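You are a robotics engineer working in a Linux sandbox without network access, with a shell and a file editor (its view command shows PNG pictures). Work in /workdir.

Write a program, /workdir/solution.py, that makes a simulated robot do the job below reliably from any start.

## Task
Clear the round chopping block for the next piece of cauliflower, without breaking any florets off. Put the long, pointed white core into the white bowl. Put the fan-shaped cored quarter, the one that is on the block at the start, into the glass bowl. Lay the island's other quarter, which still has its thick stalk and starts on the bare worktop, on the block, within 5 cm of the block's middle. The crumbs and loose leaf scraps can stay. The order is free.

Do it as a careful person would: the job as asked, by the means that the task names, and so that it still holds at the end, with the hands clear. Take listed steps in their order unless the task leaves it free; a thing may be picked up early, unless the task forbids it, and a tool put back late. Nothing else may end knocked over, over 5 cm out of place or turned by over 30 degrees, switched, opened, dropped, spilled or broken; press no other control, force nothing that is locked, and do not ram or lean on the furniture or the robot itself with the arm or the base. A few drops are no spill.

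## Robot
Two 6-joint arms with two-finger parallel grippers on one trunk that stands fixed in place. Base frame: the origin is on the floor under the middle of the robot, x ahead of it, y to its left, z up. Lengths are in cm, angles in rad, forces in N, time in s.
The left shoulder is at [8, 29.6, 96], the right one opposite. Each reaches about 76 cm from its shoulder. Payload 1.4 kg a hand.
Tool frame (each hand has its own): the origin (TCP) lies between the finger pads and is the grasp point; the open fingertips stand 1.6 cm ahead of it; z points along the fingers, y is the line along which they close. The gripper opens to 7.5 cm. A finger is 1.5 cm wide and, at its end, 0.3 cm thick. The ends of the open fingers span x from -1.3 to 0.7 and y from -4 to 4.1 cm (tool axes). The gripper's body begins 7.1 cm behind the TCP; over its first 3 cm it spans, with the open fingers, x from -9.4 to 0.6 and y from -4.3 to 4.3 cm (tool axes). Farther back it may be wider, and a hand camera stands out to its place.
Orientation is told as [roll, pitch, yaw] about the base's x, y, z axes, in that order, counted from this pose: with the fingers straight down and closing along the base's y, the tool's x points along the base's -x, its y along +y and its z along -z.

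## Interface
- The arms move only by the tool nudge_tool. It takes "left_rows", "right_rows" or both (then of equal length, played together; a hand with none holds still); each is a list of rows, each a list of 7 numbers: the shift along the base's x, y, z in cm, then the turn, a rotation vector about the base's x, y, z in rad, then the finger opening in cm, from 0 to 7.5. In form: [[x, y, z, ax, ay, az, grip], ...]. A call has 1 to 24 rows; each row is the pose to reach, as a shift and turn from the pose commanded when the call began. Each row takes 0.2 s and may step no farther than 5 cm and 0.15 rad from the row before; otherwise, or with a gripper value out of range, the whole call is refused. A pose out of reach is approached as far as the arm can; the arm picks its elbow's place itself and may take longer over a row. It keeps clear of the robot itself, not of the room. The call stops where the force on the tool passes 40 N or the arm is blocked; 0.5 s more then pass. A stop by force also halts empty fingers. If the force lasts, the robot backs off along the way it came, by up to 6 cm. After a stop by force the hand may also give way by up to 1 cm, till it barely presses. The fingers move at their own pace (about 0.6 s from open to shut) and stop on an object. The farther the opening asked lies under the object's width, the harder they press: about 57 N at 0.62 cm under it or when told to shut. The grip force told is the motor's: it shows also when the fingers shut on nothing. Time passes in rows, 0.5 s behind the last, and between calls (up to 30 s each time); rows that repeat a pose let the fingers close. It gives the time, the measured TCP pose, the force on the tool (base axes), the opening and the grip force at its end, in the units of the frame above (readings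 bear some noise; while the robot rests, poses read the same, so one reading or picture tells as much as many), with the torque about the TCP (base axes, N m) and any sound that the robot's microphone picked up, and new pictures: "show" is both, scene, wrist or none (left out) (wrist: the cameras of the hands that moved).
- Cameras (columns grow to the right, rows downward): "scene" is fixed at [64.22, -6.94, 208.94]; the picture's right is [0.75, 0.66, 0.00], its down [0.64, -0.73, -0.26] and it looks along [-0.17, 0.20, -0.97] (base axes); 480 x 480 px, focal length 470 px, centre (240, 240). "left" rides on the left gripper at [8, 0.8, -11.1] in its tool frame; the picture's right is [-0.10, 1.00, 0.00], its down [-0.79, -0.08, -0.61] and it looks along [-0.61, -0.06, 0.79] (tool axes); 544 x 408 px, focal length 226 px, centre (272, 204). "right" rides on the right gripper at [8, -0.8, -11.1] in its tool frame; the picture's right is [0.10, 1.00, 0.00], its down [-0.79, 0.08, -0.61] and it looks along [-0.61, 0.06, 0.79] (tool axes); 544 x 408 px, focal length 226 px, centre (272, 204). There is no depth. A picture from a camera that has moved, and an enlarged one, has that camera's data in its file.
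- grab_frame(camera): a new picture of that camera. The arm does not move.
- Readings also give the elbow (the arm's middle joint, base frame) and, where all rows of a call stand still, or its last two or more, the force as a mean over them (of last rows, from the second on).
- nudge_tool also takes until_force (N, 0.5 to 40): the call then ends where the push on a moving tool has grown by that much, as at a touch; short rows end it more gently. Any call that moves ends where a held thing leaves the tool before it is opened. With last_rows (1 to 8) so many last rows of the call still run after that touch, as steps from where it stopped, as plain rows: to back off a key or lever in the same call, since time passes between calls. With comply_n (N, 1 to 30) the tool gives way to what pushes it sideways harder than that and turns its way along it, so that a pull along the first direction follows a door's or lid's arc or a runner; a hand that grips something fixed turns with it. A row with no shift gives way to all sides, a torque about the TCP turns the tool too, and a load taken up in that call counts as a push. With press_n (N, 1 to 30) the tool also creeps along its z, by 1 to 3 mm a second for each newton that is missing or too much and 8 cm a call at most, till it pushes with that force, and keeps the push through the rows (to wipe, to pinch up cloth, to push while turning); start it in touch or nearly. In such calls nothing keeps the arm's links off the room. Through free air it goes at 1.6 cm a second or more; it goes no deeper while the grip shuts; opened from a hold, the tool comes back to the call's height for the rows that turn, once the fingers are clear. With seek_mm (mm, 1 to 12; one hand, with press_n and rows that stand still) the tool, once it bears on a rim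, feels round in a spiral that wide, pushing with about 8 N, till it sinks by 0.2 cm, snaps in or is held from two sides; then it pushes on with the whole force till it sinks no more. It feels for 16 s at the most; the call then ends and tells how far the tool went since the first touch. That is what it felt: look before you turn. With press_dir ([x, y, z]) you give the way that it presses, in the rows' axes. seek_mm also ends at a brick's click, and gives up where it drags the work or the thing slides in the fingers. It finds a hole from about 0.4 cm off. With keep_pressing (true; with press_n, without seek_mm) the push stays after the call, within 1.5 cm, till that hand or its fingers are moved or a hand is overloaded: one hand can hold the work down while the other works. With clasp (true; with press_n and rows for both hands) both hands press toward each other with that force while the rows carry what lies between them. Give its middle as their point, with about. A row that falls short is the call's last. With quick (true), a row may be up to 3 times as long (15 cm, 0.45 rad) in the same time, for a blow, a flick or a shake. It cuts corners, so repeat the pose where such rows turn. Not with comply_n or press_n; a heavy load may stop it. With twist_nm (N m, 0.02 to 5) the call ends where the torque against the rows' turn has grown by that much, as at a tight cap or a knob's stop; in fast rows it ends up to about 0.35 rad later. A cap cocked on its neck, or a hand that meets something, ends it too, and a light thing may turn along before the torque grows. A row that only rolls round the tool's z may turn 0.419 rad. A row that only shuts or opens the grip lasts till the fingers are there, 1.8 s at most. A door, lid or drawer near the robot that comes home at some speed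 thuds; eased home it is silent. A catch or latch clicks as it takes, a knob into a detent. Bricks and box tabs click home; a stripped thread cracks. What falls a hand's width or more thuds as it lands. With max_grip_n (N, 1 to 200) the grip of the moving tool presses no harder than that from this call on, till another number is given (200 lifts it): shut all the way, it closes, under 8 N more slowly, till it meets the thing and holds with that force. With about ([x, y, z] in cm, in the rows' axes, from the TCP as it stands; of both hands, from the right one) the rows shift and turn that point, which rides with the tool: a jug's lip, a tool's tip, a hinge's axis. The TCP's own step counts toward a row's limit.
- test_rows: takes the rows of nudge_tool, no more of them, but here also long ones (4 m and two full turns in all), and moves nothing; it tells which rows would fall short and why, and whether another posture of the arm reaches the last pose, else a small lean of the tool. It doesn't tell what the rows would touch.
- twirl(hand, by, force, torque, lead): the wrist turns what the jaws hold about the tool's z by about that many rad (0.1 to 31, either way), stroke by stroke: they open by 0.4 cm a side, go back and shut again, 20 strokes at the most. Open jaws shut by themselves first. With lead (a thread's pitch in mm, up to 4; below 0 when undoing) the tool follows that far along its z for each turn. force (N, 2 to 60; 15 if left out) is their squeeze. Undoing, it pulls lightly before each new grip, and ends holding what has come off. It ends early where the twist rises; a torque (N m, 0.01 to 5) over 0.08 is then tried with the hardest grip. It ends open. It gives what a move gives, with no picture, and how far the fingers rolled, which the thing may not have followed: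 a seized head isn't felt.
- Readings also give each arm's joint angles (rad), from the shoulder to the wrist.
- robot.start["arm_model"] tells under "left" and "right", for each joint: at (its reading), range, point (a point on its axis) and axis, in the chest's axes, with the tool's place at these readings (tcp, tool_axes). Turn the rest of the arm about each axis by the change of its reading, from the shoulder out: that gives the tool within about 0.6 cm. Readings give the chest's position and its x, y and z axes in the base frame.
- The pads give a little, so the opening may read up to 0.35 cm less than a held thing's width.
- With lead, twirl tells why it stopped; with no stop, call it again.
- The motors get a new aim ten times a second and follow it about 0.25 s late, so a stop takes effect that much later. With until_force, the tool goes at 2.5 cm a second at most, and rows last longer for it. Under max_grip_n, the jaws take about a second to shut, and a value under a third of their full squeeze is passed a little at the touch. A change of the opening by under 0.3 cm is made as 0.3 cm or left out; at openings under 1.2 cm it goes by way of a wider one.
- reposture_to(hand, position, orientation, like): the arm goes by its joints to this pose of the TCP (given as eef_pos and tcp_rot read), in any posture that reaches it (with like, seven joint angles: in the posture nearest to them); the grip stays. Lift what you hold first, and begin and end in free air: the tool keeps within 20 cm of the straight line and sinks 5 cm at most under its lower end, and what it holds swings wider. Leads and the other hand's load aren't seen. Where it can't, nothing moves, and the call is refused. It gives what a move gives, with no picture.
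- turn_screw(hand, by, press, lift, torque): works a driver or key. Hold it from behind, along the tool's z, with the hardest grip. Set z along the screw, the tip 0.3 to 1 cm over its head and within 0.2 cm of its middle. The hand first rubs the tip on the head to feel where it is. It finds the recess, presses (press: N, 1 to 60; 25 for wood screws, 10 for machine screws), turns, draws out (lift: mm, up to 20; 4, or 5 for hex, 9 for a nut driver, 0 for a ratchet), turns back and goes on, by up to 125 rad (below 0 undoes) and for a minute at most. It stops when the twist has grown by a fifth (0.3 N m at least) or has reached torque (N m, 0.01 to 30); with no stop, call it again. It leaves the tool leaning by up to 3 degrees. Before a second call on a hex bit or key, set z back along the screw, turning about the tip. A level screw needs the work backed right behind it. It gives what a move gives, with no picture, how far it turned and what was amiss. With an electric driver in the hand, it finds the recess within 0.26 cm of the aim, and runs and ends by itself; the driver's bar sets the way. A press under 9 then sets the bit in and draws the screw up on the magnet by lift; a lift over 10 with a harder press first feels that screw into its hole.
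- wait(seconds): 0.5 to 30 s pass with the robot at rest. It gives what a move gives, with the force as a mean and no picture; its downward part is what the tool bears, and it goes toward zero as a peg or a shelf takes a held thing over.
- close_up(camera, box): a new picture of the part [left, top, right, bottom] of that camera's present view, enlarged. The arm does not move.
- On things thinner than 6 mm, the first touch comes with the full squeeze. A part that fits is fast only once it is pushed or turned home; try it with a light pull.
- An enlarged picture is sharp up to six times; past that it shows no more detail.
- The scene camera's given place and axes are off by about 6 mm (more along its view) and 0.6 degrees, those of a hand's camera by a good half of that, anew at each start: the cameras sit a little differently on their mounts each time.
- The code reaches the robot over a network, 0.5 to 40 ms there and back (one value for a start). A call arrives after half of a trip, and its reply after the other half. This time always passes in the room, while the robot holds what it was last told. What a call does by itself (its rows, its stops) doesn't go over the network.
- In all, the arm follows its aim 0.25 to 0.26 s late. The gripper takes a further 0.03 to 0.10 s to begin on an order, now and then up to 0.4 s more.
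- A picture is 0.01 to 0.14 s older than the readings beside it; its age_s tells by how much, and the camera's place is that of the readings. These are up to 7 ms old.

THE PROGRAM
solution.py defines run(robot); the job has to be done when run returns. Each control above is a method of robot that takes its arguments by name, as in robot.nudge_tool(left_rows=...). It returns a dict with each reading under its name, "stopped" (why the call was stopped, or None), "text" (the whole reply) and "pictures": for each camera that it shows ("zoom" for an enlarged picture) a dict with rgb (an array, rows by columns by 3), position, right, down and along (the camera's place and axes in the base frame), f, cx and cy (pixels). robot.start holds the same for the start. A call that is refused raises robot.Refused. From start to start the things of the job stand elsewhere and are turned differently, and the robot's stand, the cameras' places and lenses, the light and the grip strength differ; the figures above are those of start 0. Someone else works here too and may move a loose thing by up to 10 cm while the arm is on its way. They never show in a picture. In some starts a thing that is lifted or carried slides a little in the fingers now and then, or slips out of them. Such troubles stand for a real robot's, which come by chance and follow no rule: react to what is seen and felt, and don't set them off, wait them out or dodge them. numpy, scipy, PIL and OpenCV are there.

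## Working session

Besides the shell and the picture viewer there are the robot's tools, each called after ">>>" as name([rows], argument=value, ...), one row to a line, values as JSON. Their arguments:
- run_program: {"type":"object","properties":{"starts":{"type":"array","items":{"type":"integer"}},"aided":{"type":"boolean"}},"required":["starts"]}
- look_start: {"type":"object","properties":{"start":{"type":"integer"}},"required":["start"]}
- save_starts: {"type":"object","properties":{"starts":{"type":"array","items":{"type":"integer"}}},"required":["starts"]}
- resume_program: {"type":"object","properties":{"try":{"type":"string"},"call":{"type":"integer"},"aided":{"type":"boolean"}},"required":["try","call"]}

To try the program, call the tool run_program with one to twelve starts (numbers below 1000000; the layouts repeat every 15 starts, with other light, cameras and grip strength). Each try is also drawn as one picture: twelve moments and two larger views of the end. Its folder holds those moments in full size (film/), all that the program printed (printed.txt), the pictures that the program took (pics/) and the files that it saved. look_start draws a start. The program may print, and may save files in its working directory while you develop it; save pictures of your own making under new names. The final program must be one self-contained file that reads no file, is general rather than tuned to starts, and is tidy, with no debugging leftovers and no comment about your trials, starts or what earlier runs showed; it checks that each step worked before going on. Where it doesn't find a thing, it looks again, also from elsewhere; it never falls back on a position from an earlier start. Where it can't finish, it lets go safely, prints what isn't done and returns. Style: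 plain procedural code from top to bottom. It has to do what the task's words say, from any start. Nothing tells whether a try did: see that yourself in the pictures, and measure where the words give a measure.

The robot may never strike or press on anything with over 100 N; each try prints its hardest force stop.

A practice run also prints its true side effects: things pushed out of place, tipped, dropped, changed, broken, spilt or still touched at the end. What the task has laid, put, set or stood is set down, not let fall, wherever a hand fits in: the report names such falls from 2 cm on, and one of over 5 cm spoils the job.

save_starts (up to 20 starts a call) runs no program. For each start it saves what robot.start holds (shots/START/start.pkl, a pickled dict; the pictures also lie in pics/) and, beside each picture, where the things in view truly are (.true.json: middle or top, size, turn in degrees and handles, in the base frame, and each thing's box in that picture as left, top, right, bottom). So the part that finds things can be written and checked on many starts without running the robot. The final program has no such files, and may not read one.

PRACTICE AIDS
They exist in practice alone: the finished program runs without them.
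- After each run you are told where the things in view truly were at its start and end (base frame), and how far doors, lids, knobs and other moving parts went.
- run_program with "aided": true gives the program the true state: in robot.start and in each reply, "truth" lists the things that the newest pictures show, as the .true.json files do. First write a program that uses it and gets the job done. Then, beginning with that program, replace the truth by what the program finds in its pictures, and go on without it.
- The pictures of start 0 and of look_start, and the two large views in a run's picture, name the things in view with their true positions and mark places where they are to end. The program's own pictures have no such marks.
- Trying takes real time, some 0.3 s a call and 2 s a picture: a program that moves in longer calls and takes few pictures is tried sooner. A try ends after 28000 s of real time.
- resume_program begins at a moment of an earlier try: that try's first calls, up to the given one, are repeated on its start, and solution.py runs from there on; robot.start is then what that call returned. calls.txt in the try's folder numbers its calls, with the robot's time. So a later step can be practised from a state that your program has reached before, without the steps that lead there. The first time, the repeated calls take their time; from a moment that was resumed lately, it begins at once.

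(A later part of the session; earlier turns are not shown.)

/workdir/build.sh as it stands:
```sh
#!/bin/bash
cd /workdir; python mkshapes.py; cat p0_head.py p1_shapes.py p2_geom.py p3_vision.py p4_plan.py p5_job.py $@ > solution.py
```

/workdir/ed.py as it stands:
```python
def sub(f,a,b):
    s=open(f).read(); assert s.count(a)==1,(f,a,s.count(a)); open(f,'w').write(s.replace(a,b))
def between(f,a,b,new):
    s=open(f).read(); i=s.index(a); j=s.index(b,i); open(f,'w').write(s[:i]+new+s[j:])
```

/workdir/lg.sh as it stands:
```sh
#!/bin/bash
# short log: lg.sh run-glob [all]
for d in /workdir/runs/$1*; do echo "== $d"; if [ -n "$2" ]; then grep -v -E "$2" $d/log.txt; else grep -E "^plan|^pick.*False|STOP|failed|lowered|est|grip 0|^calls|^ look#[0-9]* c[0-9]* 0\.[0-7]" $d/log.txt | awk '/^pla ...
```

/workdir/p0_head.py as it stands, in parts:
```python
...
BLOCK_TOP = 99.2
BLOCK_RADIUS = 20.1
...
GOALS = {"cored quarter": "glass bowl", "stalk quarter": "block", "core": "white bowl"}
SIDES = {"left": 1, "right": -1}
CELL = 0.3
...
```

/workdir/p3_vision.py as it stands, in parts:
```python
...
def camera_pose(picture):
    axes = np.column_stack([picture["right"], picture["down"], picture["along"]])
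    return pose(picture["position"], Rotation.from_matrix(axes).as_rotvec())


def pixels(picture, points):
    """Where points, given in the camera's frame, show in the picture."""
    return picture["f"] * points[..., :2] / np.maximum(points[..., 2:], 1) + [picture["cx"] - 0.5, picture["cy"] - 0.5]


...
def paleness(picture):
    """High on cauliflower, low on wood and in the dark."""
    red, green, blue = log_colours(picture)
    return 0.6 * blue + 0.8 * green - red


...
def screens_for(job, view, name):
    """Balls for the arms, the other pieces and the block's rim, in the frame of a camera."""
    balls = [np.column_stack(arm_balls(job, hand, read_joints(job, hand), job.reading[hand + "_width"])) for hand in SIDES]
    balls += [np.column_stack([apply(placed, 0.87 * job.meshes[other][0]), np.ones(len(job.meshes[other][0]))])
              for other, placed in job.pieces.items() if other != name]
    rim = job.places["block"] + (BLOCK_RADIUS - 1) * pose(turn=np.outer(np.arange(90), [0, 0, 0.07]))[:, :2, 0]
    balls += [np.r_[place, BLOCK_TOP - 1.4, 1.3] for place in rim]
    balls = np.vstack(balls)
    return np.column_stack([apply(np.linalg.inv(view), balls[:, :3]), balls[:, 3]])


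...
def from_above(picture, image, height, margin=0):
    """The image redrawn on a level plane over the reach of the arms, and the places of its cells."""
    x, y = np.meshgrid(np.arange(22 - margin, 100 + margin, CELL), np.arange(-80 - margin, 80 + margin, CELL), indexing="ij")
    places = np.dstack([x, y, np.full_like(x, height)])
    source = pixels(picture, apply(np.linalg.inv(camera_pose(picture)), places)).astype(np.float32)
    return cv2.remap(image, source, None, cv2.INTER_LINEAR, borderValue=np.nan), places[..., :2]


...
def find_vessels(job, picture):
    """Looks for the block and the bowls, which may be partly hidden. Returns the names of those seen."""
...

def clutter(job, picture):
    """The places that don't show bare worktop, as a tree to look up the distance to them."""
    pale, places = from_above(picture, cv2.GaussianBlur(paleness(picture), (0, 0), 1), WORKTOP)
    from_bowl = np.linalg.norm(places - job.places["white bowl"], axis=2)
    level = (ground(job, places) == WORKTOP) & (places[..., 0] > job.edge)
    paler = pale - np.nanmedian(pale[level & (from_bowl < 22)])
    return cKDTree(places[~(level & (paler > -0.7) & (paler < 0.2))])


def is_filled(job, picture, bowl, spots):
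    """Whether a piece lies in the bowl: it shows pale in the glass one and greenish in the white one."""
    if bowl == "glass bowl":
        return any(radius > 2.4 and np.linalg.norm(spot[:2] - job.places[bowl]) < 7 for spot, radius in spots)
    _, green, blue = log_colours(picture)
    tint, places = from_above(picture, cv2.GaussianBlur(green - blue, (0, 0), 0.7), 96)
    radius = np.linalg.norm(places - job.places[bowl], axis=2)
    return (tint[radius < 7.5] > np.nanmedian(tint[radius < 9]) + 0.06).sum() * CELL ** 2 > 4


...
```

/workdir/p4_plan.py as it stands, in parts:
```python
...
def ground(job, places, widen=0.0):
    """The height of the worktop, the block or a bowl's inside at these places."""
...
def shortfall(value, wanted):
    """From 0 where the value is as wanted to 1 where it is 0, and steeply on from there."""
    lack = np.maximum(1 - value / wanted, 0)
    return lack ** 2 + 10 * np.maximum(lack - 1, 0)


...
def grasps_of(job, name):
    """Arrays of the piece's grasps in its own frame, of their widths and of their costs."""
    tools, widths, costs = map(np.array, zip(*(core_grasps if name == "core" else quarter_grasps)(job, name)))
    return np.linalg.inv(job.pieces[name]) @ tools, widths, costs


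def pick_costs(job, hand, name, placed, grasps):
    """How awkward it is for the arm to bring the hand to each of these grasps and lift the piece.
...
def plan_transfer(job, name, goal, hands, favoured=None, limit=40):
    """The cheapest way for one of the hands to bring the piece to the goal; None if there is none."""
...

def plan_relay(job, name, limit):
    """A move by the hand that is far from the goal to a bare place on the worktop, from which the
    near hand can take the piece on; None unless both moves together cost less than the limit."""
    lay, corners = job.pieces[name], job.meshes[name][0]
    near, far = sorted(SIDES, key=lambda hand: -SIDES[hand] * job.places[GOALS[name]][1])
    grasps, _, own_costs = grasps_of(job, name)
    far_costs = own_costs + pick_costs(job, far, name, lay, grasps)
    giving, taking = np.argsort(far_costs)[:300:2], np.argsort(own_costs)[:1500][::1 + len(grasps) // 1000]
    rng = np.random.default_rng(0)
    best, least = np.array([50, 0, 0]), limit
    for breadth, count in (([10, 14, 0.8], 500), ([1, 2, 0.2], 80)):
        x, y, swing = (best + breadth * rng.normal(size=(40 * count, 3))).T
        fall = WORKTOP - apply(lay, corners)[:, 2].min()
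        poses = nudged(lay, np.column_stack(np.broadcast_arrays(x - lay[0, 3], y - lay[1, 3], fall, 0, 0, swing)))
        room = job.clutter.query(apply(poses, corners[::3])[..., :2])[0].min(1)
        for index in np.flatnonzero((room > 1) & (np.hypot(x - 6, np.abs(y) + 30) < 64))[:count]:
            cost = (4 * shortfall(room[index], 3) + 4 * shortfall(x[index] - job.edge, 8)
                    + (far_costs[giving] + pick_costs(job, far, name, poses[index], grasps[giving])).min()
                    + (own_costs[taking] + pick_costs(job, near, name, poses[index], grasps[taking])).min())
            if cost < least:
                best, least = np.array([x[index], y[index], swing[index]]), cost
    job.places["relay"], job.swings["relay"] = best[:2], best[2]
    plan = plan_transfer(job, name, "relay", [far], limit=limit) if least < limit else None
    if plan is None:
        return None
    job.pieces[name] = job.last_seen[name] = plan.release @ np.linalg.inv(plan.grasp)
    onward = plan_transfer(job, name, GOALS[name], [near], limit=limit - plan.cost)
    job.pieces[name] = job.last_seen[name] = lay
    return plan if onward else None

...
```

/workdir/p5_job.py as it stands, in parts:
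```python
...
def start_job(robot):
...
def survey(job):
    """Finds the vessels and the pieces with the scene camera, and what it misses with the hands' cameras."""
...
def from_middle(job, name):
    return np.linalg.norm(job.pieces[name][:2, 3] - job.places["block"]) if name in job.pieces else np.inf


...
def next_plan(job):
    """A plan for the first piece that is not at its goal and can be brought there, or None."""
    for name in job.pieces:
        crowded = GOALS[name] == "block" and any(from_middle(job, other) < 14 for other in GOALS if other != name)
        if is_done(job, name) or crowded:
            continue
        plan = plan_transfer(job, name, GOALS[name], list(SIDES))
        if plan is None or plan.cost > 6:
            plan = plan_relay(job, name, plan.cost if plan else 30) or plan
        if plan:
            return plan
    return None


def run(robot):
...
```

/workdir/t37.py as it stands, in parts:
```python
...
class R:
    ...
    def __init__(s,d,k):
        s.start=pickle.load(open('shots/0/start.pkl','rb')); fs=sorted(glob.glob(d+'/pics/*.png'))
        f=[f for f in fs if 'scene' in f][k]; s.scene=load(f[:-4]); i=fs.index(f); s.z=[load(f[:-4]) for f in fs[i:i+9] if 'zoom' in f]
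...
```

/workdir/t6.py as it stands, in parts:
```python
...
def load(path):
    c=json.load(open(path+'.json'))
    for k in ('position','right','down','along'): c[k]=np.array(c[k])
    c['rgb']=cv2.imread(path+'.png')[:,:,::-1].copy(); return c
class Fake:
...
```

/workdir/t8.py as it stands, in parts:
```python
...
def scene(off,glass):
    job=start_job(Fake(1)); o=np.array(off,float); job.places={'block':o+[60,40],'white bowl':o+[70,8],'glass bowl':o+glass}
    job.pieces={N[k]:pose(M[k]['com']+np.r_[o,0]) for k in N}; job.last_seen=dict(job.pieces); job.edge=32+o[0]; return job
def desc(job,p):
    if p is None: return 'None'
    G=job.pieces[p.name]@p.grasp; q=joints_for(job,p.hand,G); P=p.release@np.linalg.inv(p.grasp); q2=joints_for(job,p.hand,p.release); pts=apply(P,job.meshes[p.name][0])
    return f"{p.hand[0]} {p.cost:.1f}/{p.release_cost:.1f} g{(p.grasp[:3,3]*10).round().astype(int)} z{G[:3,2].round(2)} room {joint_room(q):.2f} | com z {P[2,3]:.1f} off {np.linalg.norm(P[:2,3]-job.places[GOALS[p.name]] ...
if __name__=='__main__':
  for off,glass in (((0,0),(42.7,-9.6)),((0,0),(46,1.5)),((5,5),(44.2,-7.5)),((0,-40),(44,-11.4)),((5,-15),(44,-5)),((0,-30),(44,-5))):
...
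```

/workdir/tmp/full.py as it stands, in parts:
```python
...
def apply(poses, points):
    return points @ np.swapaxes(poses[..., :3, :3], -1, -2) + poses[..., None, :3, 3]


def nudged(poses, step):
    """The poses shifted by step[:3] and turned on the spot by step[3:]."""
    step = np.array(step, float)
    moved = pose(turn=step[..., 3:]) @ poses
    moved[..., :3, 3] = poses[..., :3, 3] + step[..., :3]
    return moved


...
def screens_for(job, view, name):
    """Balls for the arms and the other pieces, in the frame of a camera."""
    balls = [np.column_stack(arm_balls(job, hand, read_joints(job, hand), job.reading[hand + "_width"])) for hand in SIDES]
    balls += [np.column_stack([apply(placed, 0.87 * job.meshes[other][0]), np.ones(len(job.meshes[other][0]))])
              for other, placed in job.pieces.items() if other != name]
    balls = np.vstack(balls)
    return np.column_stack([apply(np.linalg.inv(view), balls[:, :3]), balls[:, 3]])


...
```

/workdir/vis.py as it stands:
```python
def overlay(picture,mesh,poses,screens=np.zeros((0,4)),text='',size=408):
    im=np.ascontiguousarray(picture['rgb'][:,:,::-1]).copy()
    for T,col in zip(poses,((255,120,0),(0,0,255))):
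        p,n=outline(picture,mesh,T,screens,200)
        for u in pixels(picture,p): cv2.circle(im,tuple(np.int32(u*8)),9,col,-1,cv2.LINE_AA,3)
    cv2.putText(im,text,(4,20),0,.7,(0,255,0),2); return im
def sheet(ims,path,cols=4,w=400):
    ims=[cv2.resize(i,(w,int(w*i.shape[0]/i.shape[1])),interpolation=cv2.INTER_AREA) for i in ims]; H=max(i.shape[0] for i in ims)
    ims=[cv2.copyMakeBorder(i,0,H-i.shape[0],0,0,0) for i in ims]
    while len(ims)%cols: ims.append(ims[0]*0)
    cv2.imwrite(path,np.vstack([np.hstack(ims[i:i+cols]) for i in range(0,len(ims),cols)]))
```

```bash
cd /workdir && ./lg.sh 025_start119 'match|vessels' | tail -22; ls runs/025_start104/film | head -20; python - <<'E'
import pickle,sys
sys.path.insert(0,'.')
import subprocess; subprocess.run('./build.sh')
from t6 import *
V=pickle.load(open('runs/025_start104/views.pkl','rb'))
job=start_job(Fake(1)); m=job.meshes['core']
K=[v for v in V if v['n']==len(m[0])]
print(len(K))
ims=[overlay(v['picture'],m,[v['placed']],v['screens'],f"{i} {v['share']:.2f}")[::-1,::-1].copy() for i,v in enumerate(K)]
n=[i for i,v in enumerate(K)]
sheet([ims[i] for i in (8,10,12,14,22,26)],'tmp/a.png',3,544)
E
```

```text
plan stalk quarter right -0.0/1.2 g[ 1 -24 19] z[ 0.92 0.06 -0.39] y[0.28 0.61 0.74] rel z 102.6 tilt 2
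 look#40 c115 0.91/1 step [ 0.2 -0.1 0. ] 1d miss [-0.02 -0.17 -6.06] [-0. -0. -1.] w7.49 lag [ 0.3 -0.2 -0.3] T[40.0, -11.1, 98.4] y-90 t0
 look#41 c118 0.86/3 step [ 0.2 0. -0. ] 0d miss [ 0.05 -0.05 -3.47] [-0. 0. -0.] w7.49 lag [ 0.6 -0.1 0.3] T[40.0, -11.1, 98.4] y-90 t0
 look#42 c120 0.78/3 step [-0. 0.1 0. ] 0d miss [ 0.13 -0.06 -1.64] [ 0. -0. -1.] w7.49 lag [ 0.6 -0.1 0.5] T[40.0, -11.1, 98.4] y-90 t0
 look#43 c122 0.77/3 step [0.1 0.1 0.1] 0d miss [ 0.12 -0.06 -0.11] [ 0. -0. -0.] w7.49 lag [ 0.6 -0.1 0.4] T[40.0, -11.1, 98.4] y-90 t0
 grip 0 c123 w6.96 F22.9 dz 0.0
pick c125 True
 look#44 c126 0.86/3 step [-0.1 0.1 -0.1] 3d miss [ 0.13 -0.14 -0.07] [-1. -2. 3.] w6.96 lag [1.3 0.3 3. ] T[40.2, -10.8, 101.0] y-88 t3
 look#45 c131 0.70/3 step [0.1 0.1 0.3] 2d miss [ 0.4 -0.23 -0.18] [-2. -2. 2.] w6.96 lag [-0.8 -0.2 0.1] T[60.4, 9.7, 107.2] y-57 t2
 lowered c140 off [0.2 0.1 1.5] com [ 60.9 10.1 104.2] F [-2.4, -1.1, -3.2]
 est [ 60.4 9.8 107.8] T[60.4, 9.6, 106.4] y-58 t6
placed c141 [ 60.9 10.1 104.2]
 grip 7.5 c142 w7.49 F0.0 dz -0.1
survey c160 ['cored quarter', 'stalk quarter', 'core'] {'cored quarter'}
plan core right 14.5/5.9 g[ -2 -31 -7] z[ 0.64 0.48 -0.6 ] y[-0.08 0.82 0.56] rel z 97.5 tilt 154
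plan relay ('left', np.float64(5.6), array([ 40.7, -14.7]), np.float64(-1.2533167766554232))
 look#61 c162 0.72/3 step [-2.2 -0.7 0.2] 4d miss [ 2.7 6.23 -9.62] [ 25. 3. -50.] w7.49 lag [ 0.1 -0. -0.2] T[37.4, 2.5, 94.2] y119 t3
plan None core
survey c175 ['cored quarter', 'stalk quarter', 'core'] {'cored quarter'}
plan None core
plan relay None
calls 175
00_0s.png
01_43s.png
02_79s.png
03_135s.png
04_184s.png
05_240s.png
06_325s.png
07_465s.png
08_585s.png
09_689s.png
10_740s.png
11_803s.png
54
```

View /workdir/tmp/a.png

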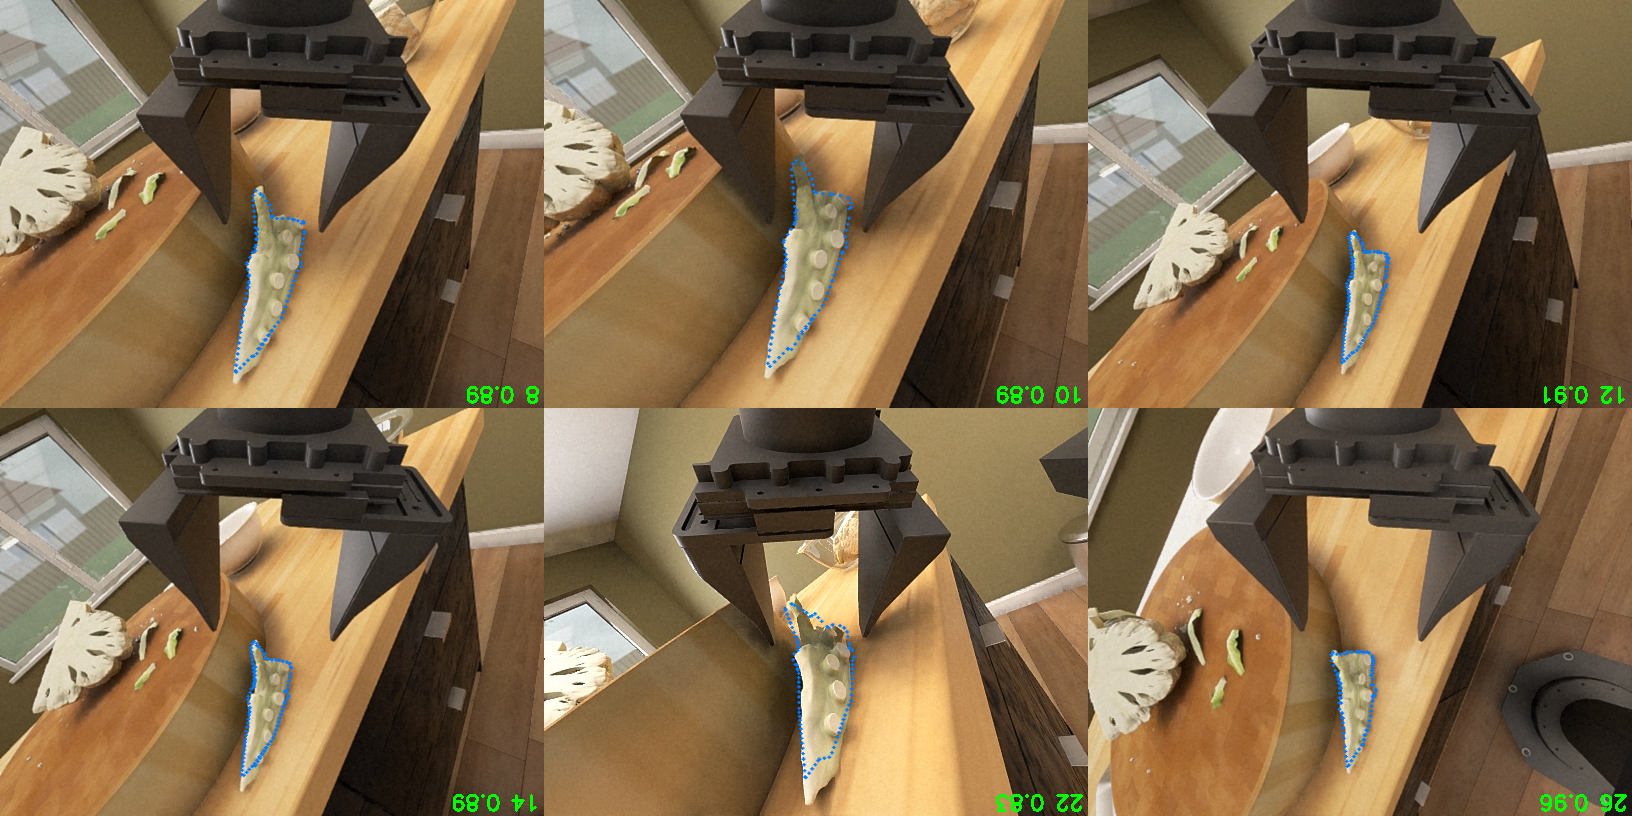

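```bash
cd /workdir && cat t30.py; cat > t38.py <<'E'
from t6 import *
import sys
ims=[]
for d in sys.argv[1:]:
    fs=sorted(glob.glob(f'runs/{d}/pics/*.png')); ss=[f for f,n in zip(fs,fs[1:]) if 'scene' in f and 'zoom' in n]
    p=load(ss[1][:-4]); job=start_job(Fake(1)); find_vessels(job,p)
    b=job.places['block']; x,y=np.meshgrid(np.arange(85,28,-.08),np.arange(35,-25,-.08),indexing='ij')
    src=pixels(p,apply(np.linalg.inv(camera_pose(p)),np.dstack([x+b[0]-60,y+b[1]-10,0*x+BLOCK_TOP]))).astype(np.float32)
    im=cv2.remap(p['rgb'][...,::-1].copy(),src,None,cv2.INTER_CUBIC)
    for X in range(30,85,10): r=int((85-X)/.08); im[r,::3]=(255,0,0); cv2.putText(im,str(X),(0,r),0,.5,(255,0,0))
    for Y in range(-20,35,10): c=int((35-Y)/.08); im[::3,c]=(255,0,0); cv2.putText(im,str(Y),(c,12),0,.5,(255,0,0))
    ims.append(im)
sheet(ims,'tmp/a.png',2,750)
E
python t38.py 025_start104 025_start119
```

```text
# offline: survey on an old run's first pictures, then plans
exec(open('t26.py').read().split('old=solution.match_piece')[0])
from t8 import desc
solution.travel=lambda *a:None; solution.park=lambda *a:None
solution.screens_for=lambda *a:np.zeros((0,4)); ims=[]
for d in sys.argv[1:]:
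    r=R('runs/'+d); job=start_job(r); survey(job); job.pieces.pop('cored quarter'); t=time.time()
    p=plan_transfer(job,'core','white bowl',list(SIDES)); print(d,'direct',desc(job,p),f'{time.time()-t:.0f}s')
    im=np.dstack([from_above(r.scene,r.scene['rgb'][...,k].astype(np.float32),WORKTOP)[0] for k in (2,1,0)]); im=np.uint8(np.nan_to_num(im))
    ij=np.int32(np.round((job.clutter.data-[22,-80])/CELL)); im[ij[:,0],ij[:,1],0]=255
    if p is None or p.cost>6:
        p=plan_relay(job,'core',30); print('  relay',job.places['relay']-job.places['block'],job.swings['relay'],desc(job,p),f'{time.time()-t:.0f}s')
        if p: job.pieces['core']=job.last_seen['core']=p.release@np.linalg.inv(p.grasp); print('  then',desc(job,plan_transfer(job,'core','white bowl',list(SIDES))))
        ij=np.int32(np.round((apply(job.pieces['core'],job.meshes['core'][0])[:,:2]-[22,-80])/CELL)); im[ij[:,0],ij[:,1]]=(0,0,255)
    ims.append(im[::-1,::-1])
sheet(ims,'tmp/a.png',2,534)
```

View /workdir/tmp/a.png

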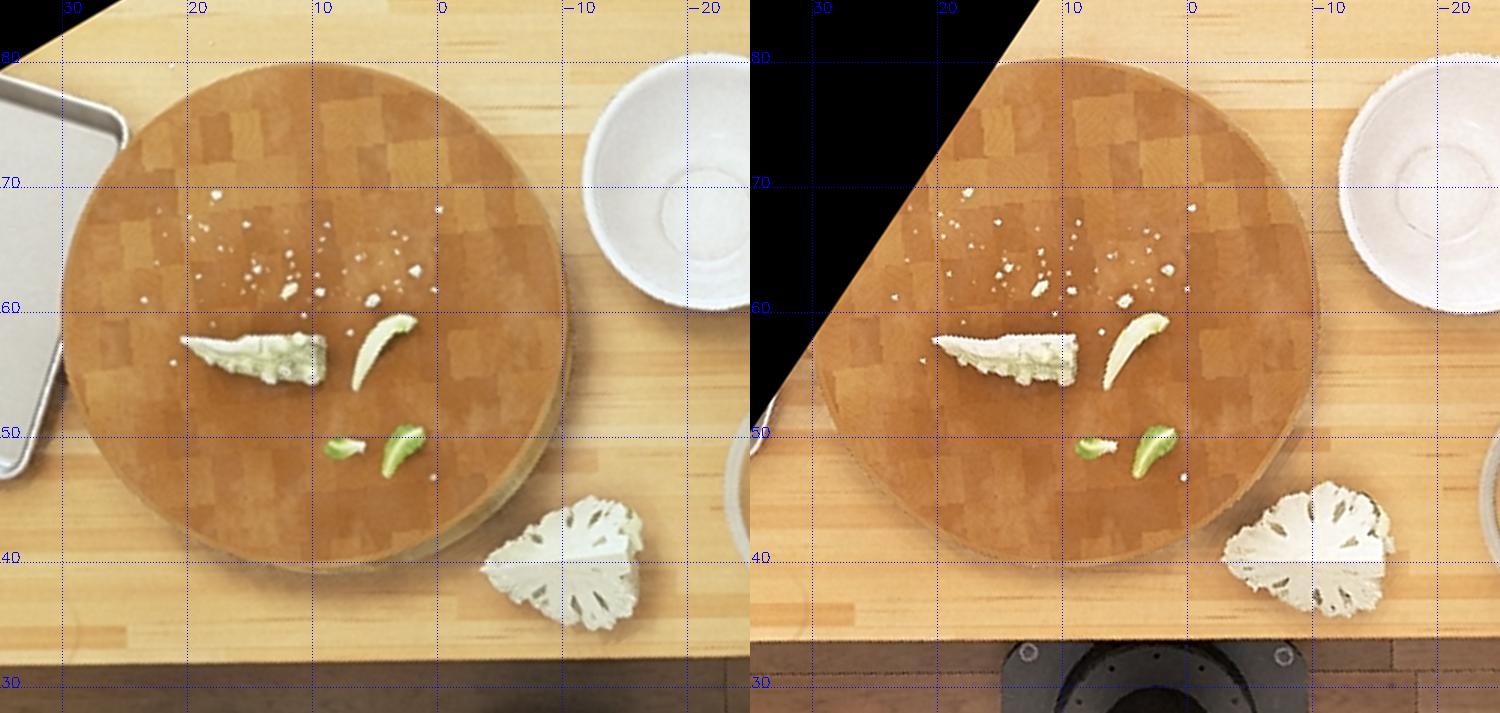

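```bash
cd /workdir && cat > e1.py <<'E'
from ed import *
between('p3_vision.py','    rim = job.places["block"] + (BLOCK','    balls = np.vstack(balls)','')
sub('p3_vision.py',"Balls for the arms, the other pieces and the block's rim, in","Balls for the arms and the other pieces, in")
between('p3_vision.py','def clutter(','def is_filled(','''def clutter(job, picture):
    """The places that don't show the block's bare top, as a tree to look up the distance to them."""
    pale, places = from_above(picture, cv2.GaussianBlur(paleness(picture), (0, 0), 0.7), BLOCK_TOP)
    on_block = np.linalg.norm(places - job.places["block"], axis=2) < BLOCK_RADIUS
    return cKDTree(places[~(on_block & (pale < np.nanmedian(pale[on_block]) + 0.28))])


''')
between('p4_plan.py','def plan_relay(','    job.places["relay"], job.swings','''def plan_relay(job, name, limit):
    """A move by the hand that is far from the goal to a bare place on the block, from which the
    near hand can take the piece on; None unless both moves together cost less than the limit."""
    lay, corners = job.pieces[name], job.meshes[name][0]
    near, far = sorted(SIDES, key=lambda hand: -SIDES[hand] * job.places[GOALS[name]][1])
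    grasps, _, own_costs = grasps_of(job, name)
    far_costs = own_costs + pick_costs(job, far, name, lay, grasps)
    giving, taking = np.argsort(far_costs)[:300:2], np.argsort(own_costs)[:1500][::1 + len(grasps) // 1000]
    rng, rise = np.random.default_rng(0), BLOCK_TOP - apply(lay, corners)[:, 2].min()
    best, least = np.r_[job.places["block"], 0], limit
    for breadth, count in (([12, 12, 0.8], 500), ([1, 1, 0.15], 80)):
        x, y, swing = (best + breadth * rng.normal(size=(40 * count, 3))).T
        poses = nudged(lay, np.column_stack(np.broadcast_arrays(x - lay[0, 3], y - lay[1, 3], rise, 0, 0, swing)))
        room = job.clutter.query(apply(poses, corners[::3])[..., :2])[0].min(1)
        for index in np.flatnonzero((room > 1) & (np.hypot(x - 6, np.abs(y) + 30) < 66))[:count]:
            cost = (8 * shortfall(room[index], 3.5)
                    + (far_costs[giving] + pick_costs(job, far, name, poses[index], grasps[giving])).min()
                    + (own_costs[taking] + pick_costs(job, near, name, poses[index], grasps[taking])).min())
            if cost < least:
                best, least = np.array([x[index], y[index], swing[index]]), cost
''')
sub('p5_job.py','from_middle(job, other) < 14','from_middle(job, other) < BLOCK_RADIUS')
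E
python e1.py; ./build.sh; cat t8.py | head -20; cat > t30.py <<'E'
# offline: survey on an old run's pictures after C was stowed, then plans
from t6 import *
from t8 import desc
import sys
class R:
    Refused=Exception
    def __init__(s,d):
        s.start=pickle.load(open('shots/0/start.pkl','rb')); fs=sorted(glob.glob(d+'/pics/*.png')); ss=[f for f,n in zip(fs,fs[1:]) if 'scene' in f and 'zoom' in n]
        s.scene=load(ss[1][:-4]); i=fs.index(ss[1]); s.z=[load(f[:-4]) for f in fs[i:i+4] if 'zoom' in f]
    def grab_frame(s,camera): return {'pictures':{camera:s.scene}}
    def close_up(s,camera,box):
        c=s.scene; k=480/(box[2]-box[0]); z=dict(c,f=c['f']*k,cx=(c['cx']-box[0])*k,cy=(c['cy']-box[1])*k)
        z['rgb']=cv2.resize(c['rgb'][box[1]:box[3],box[0]:box[2]],None,fx=k,fy=k,interpolation=cv2.INTER_CUBIC)
        for y in s.z:
            if np.hypot((z['cx']-240)/z['f']-(y['cx']-240)/y['f'],(z['cy']-240)/z['f']-(y['cy']-240)/y['f'])<.02: z=y
        return {'pictures':{'zoom':z}}
solution.travel=lambda *a:None; solution.park=lambda *a:None
solution.screens_for=lambda *a:np.zeros((0,4)); ims=[]
if __name__=='__main__':
  for d in sys.argv[1:]:
    r=R('runs/'+d); job=start_job(r); job.handled={'cored quarter'}; survey(job); t=time.time()
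    p=plan_transfer(job,'core','white bowl',list(SIDES)); print(d,'direct',desc(job,p),f'{time.time()-t:.0f}s')
    im=np.dstack([from_above(r.scene,r.scene['rgb'][...,k].astype(np.float32),BLOCK_TOP)[0] for k in (2,1,0)]); im=np.uint8(np.nan_to_num(im))
    ij=np.int32(np.round((job.clutter.data-[22,-80])/CELL)); im[ij[:,0],ij[:,1],0]=255
    if p is None or p.cost>6:
        p=plan_relay(job,'core',30); print('  relay',(job.places['relay']-job.places['block']).round(1),job.swings['relay'].round(2),desc(job,p),f'{time.time()-t:.0f}s')
        if p: job.pieces['core']=job.last_seen['core']=p.release@np.linalg.inv(p.grasp); print('  then',desc(job,plan_transfer(job,'core','white bowl',list(SIDES))))
        ij=np.int32(np.round((apply(job.pieces['core'],job.meshes['core'][0])[:,:2]-[22,-80])/CELL)); im[ij[:,0],ij[:,1]]=(0,0,255)
    i,j=np.int32((job.places['block']-[22,-80])/CELL); ims.append(im[i-75:i+75,j-75:j+75][::-1,::-1])
  sheet(ims,'tmp/a.png',4,400)
E
python t30.py 025_start104 025_start119 024_start74 024_start89 021_start59 024_start66 024_start81 021_start51
```

```text
from t6 import *
import sys
def scene(off,glass):
    job=start_job(Fake(1)); o=np.array(off,float); job.places={'block':o+[60,40],'white bowl':o+[70,8],'glass bowl':o+glass}
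    job.pieces={N[k]:pose(M[k]['com']+np.r_[o,0]) for k in N}; job.last_seen=dict(job.pieces); job.edge=32+o[0]; return job
def desc(job,p):
    if p is None: return 'None'
    G=job.pieces[p.name]@p.grasp; q=joints_for(job,p.hand,G); P=p.release@np.linalg.inv(p.grasp); q2=joints_for(job,p.hand,p.release); pts=apply(P,job.meshes[p.name][0])
    return f"{p.hand[0]} {p.cost:.1f}/{p.release_cost:.1f} g{(p.grasp[:3,3]*10).round().astype(int)} z{G[:3,2].round(2)} room {joint_room(q):.2f} | com z {P[2,3]:.1f} off {np.linalg.norm(P[:2,3]-job.places[GOALS[p.name]]):.1f} tilt {np.degrees(np.arccos(P[2,2])):.0f} low {pts[:,2].min()-92.3:.1f} fall {(pts[:,2]-ground(job,pts[:,:2])).min():.1f} room {joint_room(q2):.2f} gap {arm_clearance(job,p.hand,q2,OPENINGS[p.name],p.name):.1f}"
if __name__=='__main__':
  for off,glass in (((0,0),(42.7,-9.6)),((0,0),(46,1.5)),((5,5),(44.2,-7.5)),((0,-40),(44,-11.4)),((5,-15),(44,-5)),((0,-30),(44,-5))):
    job=scene(off,glass); print(off,glass)
    for name in GOALS:
        t0=time.time(); p=plan_transfer(job,name,GOALS[name],list(SIDES)); print('  ',name[:5],desc(job,p),f'{time.time()-t0:.0f}s'); job.pieces.pop(name)
025_start104 direct r 7.2/2.0 g[-12 -19  10] z[ 0.46  0.49 -0.74] room 0.07 | com z 98.9 off 0.1 tilt 66 low 0.0 fall 0.0 room 0.35 gap 1.0 6s
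  relay [-43.5 -16.9] 0.45 l 10.5/10.0 g[-9 -9  8] z[ 0.32 -0.43 -0.84] room 0.44 | com z 94.0 off 52.3 tilt 23 low -0.9 fall 0.0 room 0.46 gap 0.8 30s
  then r 2.3/2.1 g[ -4 -16  -3] z[-0.12  0.27 -0.96] room 0.23 | com z 99.1 off 0.7 tilt 62 low 0.0 fall 0.0 room 0.55 gap 1.0
025_start119 direct l 13.0/12.1 g[-10 -11   9] z[ 0.46 -0.15 -0.88] room 0.36 | com z 102.2 off 7.0 tilt 94 low 2.7 fall 0.7 room 0.26 gap 0.9 6s
  relay [-44.  -16.8] 0.33 l 9.5/8.6 g[-10 -11   9] z[ 0.46 -0.15 -0.88] room 0.36 | com z 93.5 off 53.1 tilt 20 low -0.9 fall 0.0 room 0.42 gap 0.8 28s
  then r 2.3/2.0 g[ -4 -17  -3] z[-0.14  0.41 -0.9 ] room 0.24 | com z 99.0 off 0.4 tilt 79 low 0.0 fall 0.0 room 0.37 gap 1.0
024_start74 direct l 14.2/12.0 g[-12 -13  10] z[ 0.56 -0.   -0.83] room 0.52 | com z 101.9 off 7.2 tilt 101 low 2.4 fall 0.8 room 0.26 gap 0.8 5s
  relay [-44.8 -17. ] 0.35 l 10.3/9.3 g[-10 -10   9] z[ 0.44 -0.3  -0.85] room 0.50 | com z 93.7 off 53.6 tilt 21 low -0.9 fall 0.0 room 0.42 gap 0.9 26s
  then r 2.3/2.1 g[ -5 -17  -1] z[-0.24  0.38 -0.89] room 0.22 | com z 99.0 off 0.4 tilt 74 low 0.0 fall 0.0 room 0.35 gap 1.0
024_start89 direct l 13.8/11.6 g[-12 -14  10] z[ 0.56  0.15 -0.82] room 0.37 | com z 101.8 off 7.2 tilt 101 low 2.3 fall 1.0 room 0.32 gap 1.0 5s
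  relay [ -5.2 -12.6] 0.22 l 1.9/1.2 g[-8 -7  8] z[ 0.29 -0.57 -0.77] room 0.45 | com z 101.6 off 24.8 tilt 8 low 6.9 fall 0.0 room 0.40 gap 0.9 27s
  then r 3.0/2.0 g[-10 -16   9] z[ 0.41  0.25 -0.88] room 0.31 | com z 99.0 off 0.2 tilt 62 low 0.0 fall 0.0 room 0.34 gap 1.0
021_start59 direct l 12.7/11.7 g[-10 -12   9] z[ 0.46 -0.14 -0.88] room 0.37 | com z 102.0 off 6.9 tilt 94 low 2.5 fall 0.7 room 0.26 gap 0.9 6s
  relay [-44.8 -17. ] 0.35 l 10.5/7.7 g[ -8 -16   8] z[ 0.4  -0.36 -0.84] room 0.35 | com z 93.9 off 53.8 tilt 20 low -0.9 fall 0.0 room 0.43 gap 0.9 28s
  then r 2.4/2.1 g[ -5 -17  -2] z[-0.15  0.41 -0.9 ] room 0.23 | com z 99.1 off 0.5 tilt 69 low 0.0 fall 0.0 room 0.36 gap 1.0
024_start66 direct l 7.7/5.6 g[-12 -13  10] z[ 0.56 -0.   -0.83] room 0.60 | com z 100.3 off 4.7 tilt 82 low 0.4 fall 0.2 room 0.28 gap 0.8 5s
  relay [0. 0.] 0.0 None 6s
024_start81 direct l 5.7/3.7 g[-11 -21   9] z[ 0.47  0.25 -0.85] room 0.36 | com z 99.6 off 3.6 tilt 96 low 0.0 fall 0.0 room 0.29 gap 0.8 3s
021_start51 direct l 8.0/5.9 g[-12 -13  10] z[ 0.56 -0.   -0.83] room 0.58 | com z 100.4 off 4.9 tilt 82 low 0.6 fall 0.2 room 0.28 gap 0.9 4s
  relay [0. 0.] 0.0 None 5s
```

View /workdir/tmp/a.png

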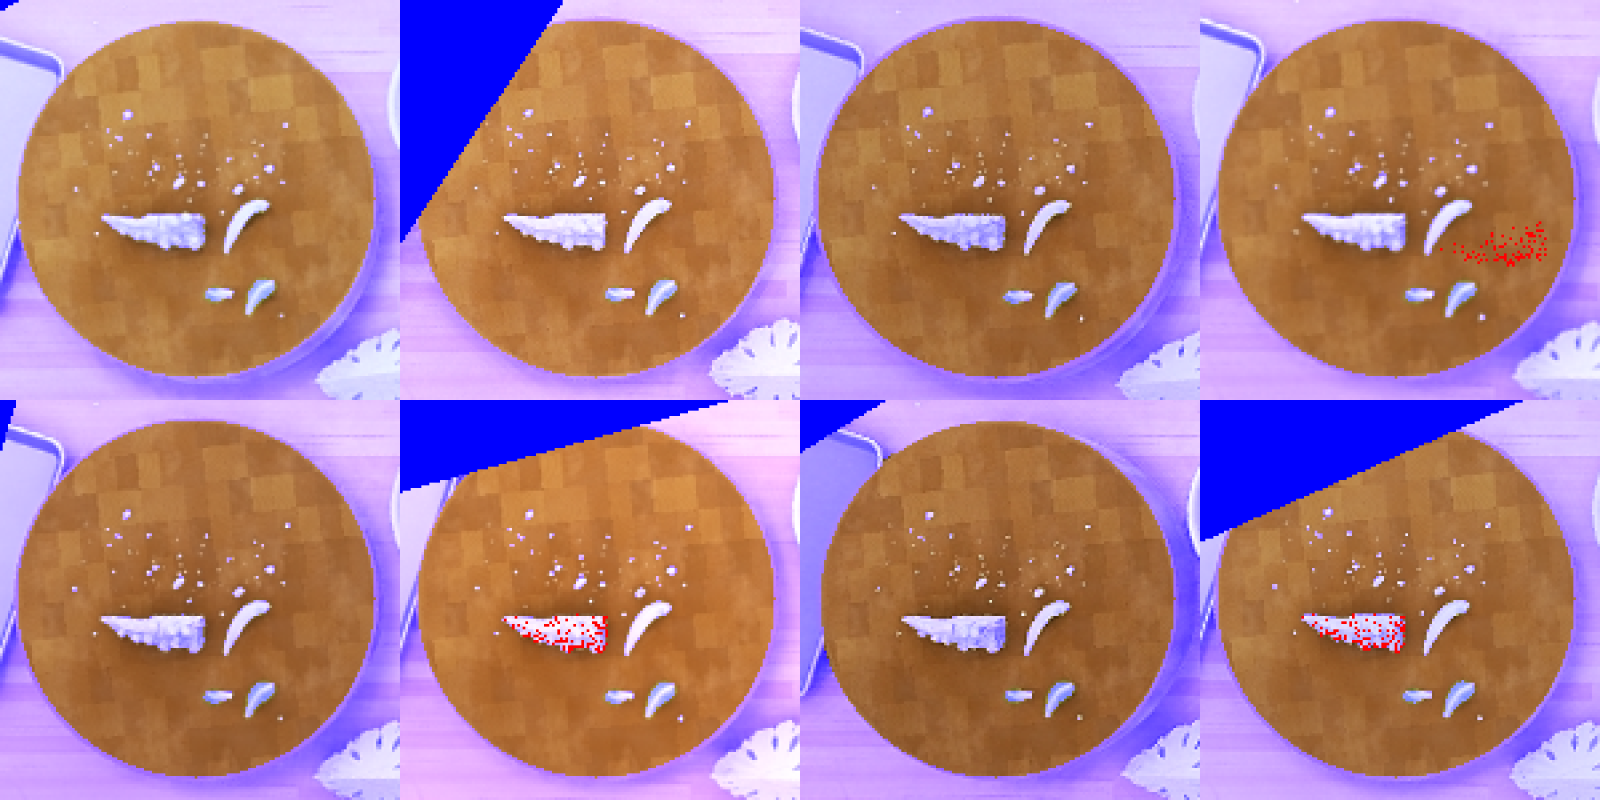

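```bash
cd /workdir && cat > e1.py <<'E'
from ed import *
sub('p4_plan.py','''        for index in np.flatnonzero((room > 1) & (np.hypot(x - 6, np.abs(y) + 30) < 66))[:count]:''','''        for index in np.flatnonzero((room > 1) & (ground(job, poses[:, :2, 3]) == BLOCK_TOP))[:count]:''')
E
python e1.py; ./build.sh; cat > t39.py <<'E'
from t30 import *
for d in sys.argv[1:]:
    r=R('runs/'+d); job=start_job(r); job.handled={'cored quarter'}; survey(job); name='core'
    lay, corners = job.pieces[name], job.meshes[name][0]
    near, far = 'right','left'
    grasps, _, own_costs = grasps_of(job, name)
    far_costs = own_costs + pick_costs(job, far, name, lay, grasps)
    giving, taking = np.argsort(far_costs)[:300:2], np.argsort(own_costs)[:1500][::1 + len(grasps) // 1000]
    rng=np.random.default_rng(0); b=job.places['block']
    x,y,swing=(np.r_[b,0]+rng.uniform(-1,1,(200000,3))*[19,19,2]).T
    poses = nudged(lay, np.column_stack(np.broadcast_arrays(x - lay[0, 3], y - lay[1, 3], 0, 0, 0, swing)))
    room = job.clutter.query(apply(poses, corners[::3])[..., :2])[0].min(1)
    ok=np.flatnonzero((room>1.3)&(x<b[0]+6))[:2500]; res=[]
    for i in ok:
        a=(far_costs[giving] + pick_costs(job, far, name, poses[i], grasps[giving])).min()
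        if a>6: continue
        c=(own_costs[taking] + pick_costs(job, near, name, poses[i], grasps[taking])).min()
        if c<8: res.append((a+c+8*shortfall(room[i],3.5),x[i]-b[0]+60,y[i]-b[1]+10,swing[i],room[i],a,c))
    res=np.array(sorted(res)); print(d,len(ok),len(res)); shown=[]
    np.set_printoptions(suppress=True)
    for row in res:
        if all(np.linalg.norm((row[1:4]-s[1:4])*[1,1,6])>3 for s in shown) and len(shown)<12: shown.append(row); print(row.round(1))
E
python t39.py 025_start119
```

```text
025_start119 2500 319
[ 3.4 44.   9.7  0.2  1.9  0.7  1. ]
[ 3.5 55.  -2.1  0.3  2.1  1.3  0.9]
[ 4.  46.6 14.5  0.3  2.   0.7  1.9]
[ 4.5 48.5 13.7  1.6  1.9  1.   1.8]
[ 5.1 56.8 -1.9  0.8  2.1  1.9  1.9]
[ 5.2 49.2 16.2  0.3  2.5  0.7  3.8]
[ 5.3 50.6 -2.8  1.1  1.4  1.9  0.4]
[ 5.5 53.5 -4.   1.   1.5  2.2  0.6]
[ 5.9 56.   1.3  0.8  1.5  1.3  2. ]
[ 6.  57.4 -3.9  0.4  1.9  1.8  2.5]
[ 6.2 54.3 -3.3 -0.2  1.5  1.4  2. ]
[ 6.2 44.  12.5  0.1  1.5  0.7  2.8]
```

```bash
cd /workdir && python t30.py 025_start104 025_start119 024_start74 024_start89 021_start59 024_start66 021_start51 | cut -c1-170
```

```text
025_start104 direct r 7.2/2.0 g[-12 -19  10] z[ 0.46  0.49 -0.74] room 0.07 | com z 98.9 off 0.1 tilt 66 low 0.0 fall 0.0 room 0.35 gap 1.0 5s
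  relay [ -4.6 -12.7] 0.28 l 1.9/1.1 g[-8 -6  7] z[ 0.27 -0.68 -0.68] room 0.60 | com z 101.4 off 24.2 tilt 8 low 6.9 fall 0.0 room 0.57 gap 0.9 25s
  then r 2.9/2.0 g[-10 -15   7] z[ 0.39  0.28 -0.88] room 0.40 | com z 98.9 off 0.1 tilt 58 low 0.0 fall 0.0 room 0.34 gap 1.0
025_start119 direct l 13.0/12.1 g[-10 -11   9] z[ 0.46 -0.15 -0.88] room 0.36 | com z 102.2 off 7.0 tilt 94 low 2.7 fall 0.7 room 0.26 gap 0.9 6s
  relay [ -4.7 -12.7] 0.26 l 2.0/1.4 g[-8 -7  8] z[ 0.29 -0.56 -0.77] room 0.44 | com z 101.6 off 24.7 tilt 9 low 6.9 fall 0.0 room 0.38 gap 0.9 26s
  then r 3.1/2.1 g[-10 -17   9] z[ 0.35  0.4  -0.85] room 0.37 | com z 99.2 off 0.4 tilt 71 low 0.0 fall 0.0 room 0.34 gap 1.0
024_start74 direct l 14.2/12.0 g[-12 -13  10] z[ 0.56 -0.   -0.83] room 0.52 | com z 101.9 off 7.2 tilt 101 low 2.4 fall 0.8 room 0.26 gap 0.8 5s
  relay [ -4.7 -12.7] 0.26 l 2.0/1.4 g[-8 -7  8] z[ 0.29 -0.57 -0.77] room 0.40 | com z 101.6 off 24.9 tilt 9 low 6.9 fall 0.0 room 0.38 gap 0.9 26s
  then r 3.6/2.1 g[-10 -16   9] z[ 0.39  0.36 -0.85] room 0.29 | com z 99.3 off 0.3 tilt 71 low 0.0 fall 0.0 room 0.34 gap 1.0
024_start89 direct l 13.8/11.6 g[-12 -14  10] z[ 0.56  0.15 -0.82] room 0.37 | com z 101.8 off 7.2 tilt 101 low 2.3 fall 1.0 room 0.32 gap 1.0 7s
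  relay [ -5.5 -12.4] 0.22 l 1.9/1.2 g[-8 -7  8] z[ 0.29 -0.57 -0.77] room 0.45 | com z 101.5 off 25.2 tilt 8 low 6.9 fall 0.0 room 0.41 gap 0.9 29s
  then r 2.9/2.0 g[-10 -16   9] z[ 0.41  0.24 -0.88] room 0.31 | com z 99.0 off 0.1 tilt 62 low 0.0 fall 0.0 room 0.34 gap 1.0
021_start59 direct l 12.7/11.7 g[-10 -12   9] z[ 0.46 -0.14 -0.88] room 0.37 | com z 102.0 off 6.9 tilt 94 low 2.5 fall 0.7 room 0.26 gap 0.9 7s
  relay [ -4.7 -12.7] 0.26 l 2.0/1.4 g[-8 -7  8] z[ 0.3  -0.56 -0.77] room 0.45 | com z 101.6 off 24.6 tilt 9 low 6.9 fall 0.0 room 0.39 gap 0.9 29s
  then r 3.4/2.1 g[-10 -19   9] z[ 0.29  0.53 -0.8 ] room 0.33 | com z 99.2 off 0.2 tilt 80 low 0.0 fall 0.0 room 0.37 gap 1.0
024_start66 direct l 7.7/5.6 g[-12 -13  10] z[ 0.56 -0.   -0.83] room 0.60 | com z 100.3 off 4.7 tilt 82 low 0.4 fall 0.2 room 0.28 gap 0.8 4s
  relay [0. 0.] 0.0 None 21s
021_start51 direct l 8.0/5.9 g[-12 -13  10] z[ 0.56 -0.   -0.83] room 0.58 | com z 100.4 off 4.9 tilt 82 low 0.6 fall 0.2 room 0.28 gap 0.9 4s
  relay [0. 0.] 0.0 None 20s
```

View /workdir/tmp/a.png

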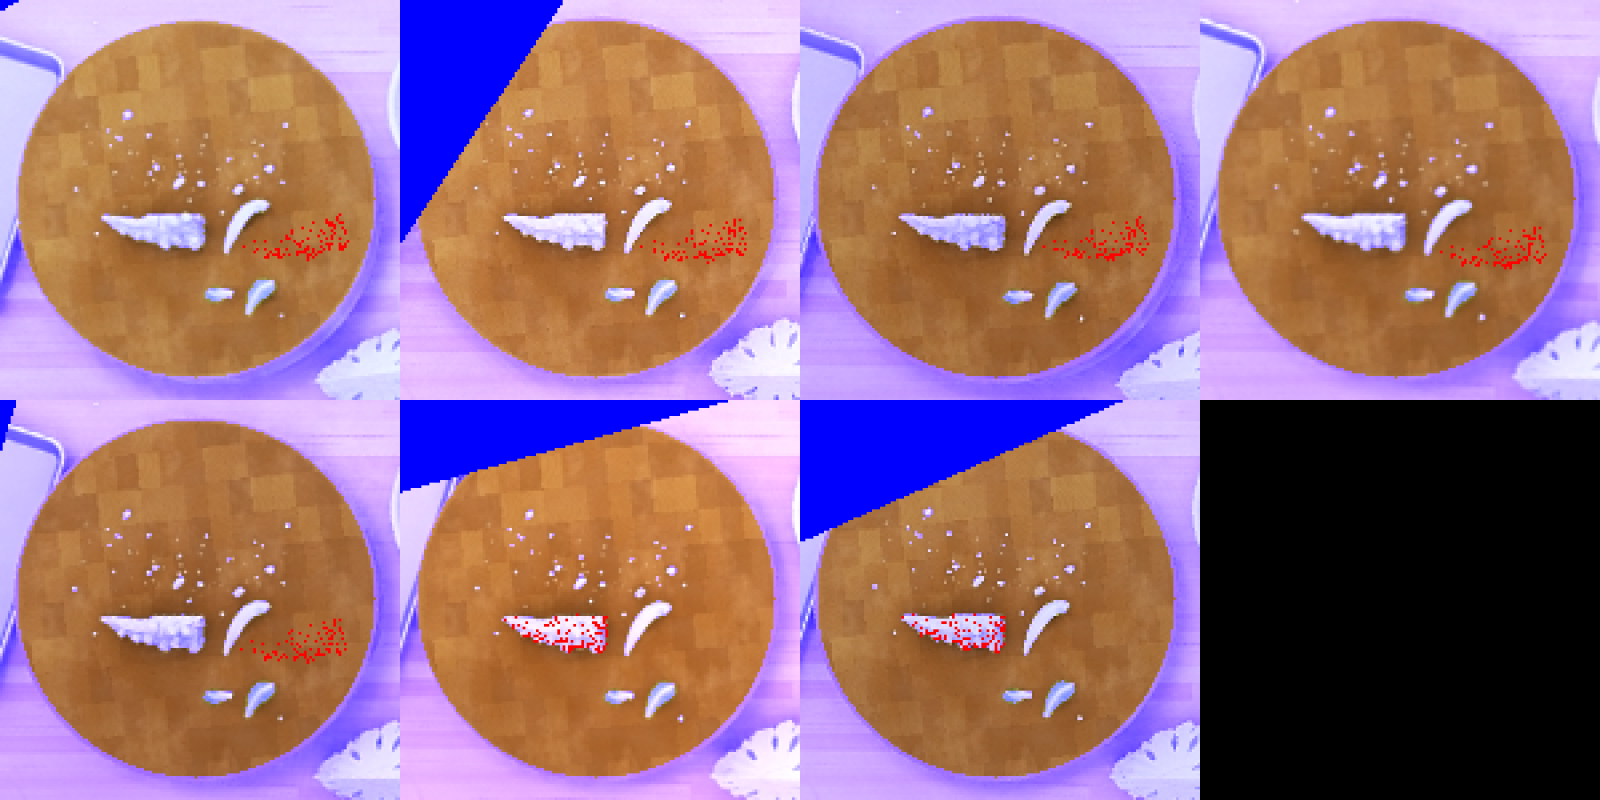

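```bash
cd /workdir && ./build.sh dbg.py
```

```text
(no output)
```

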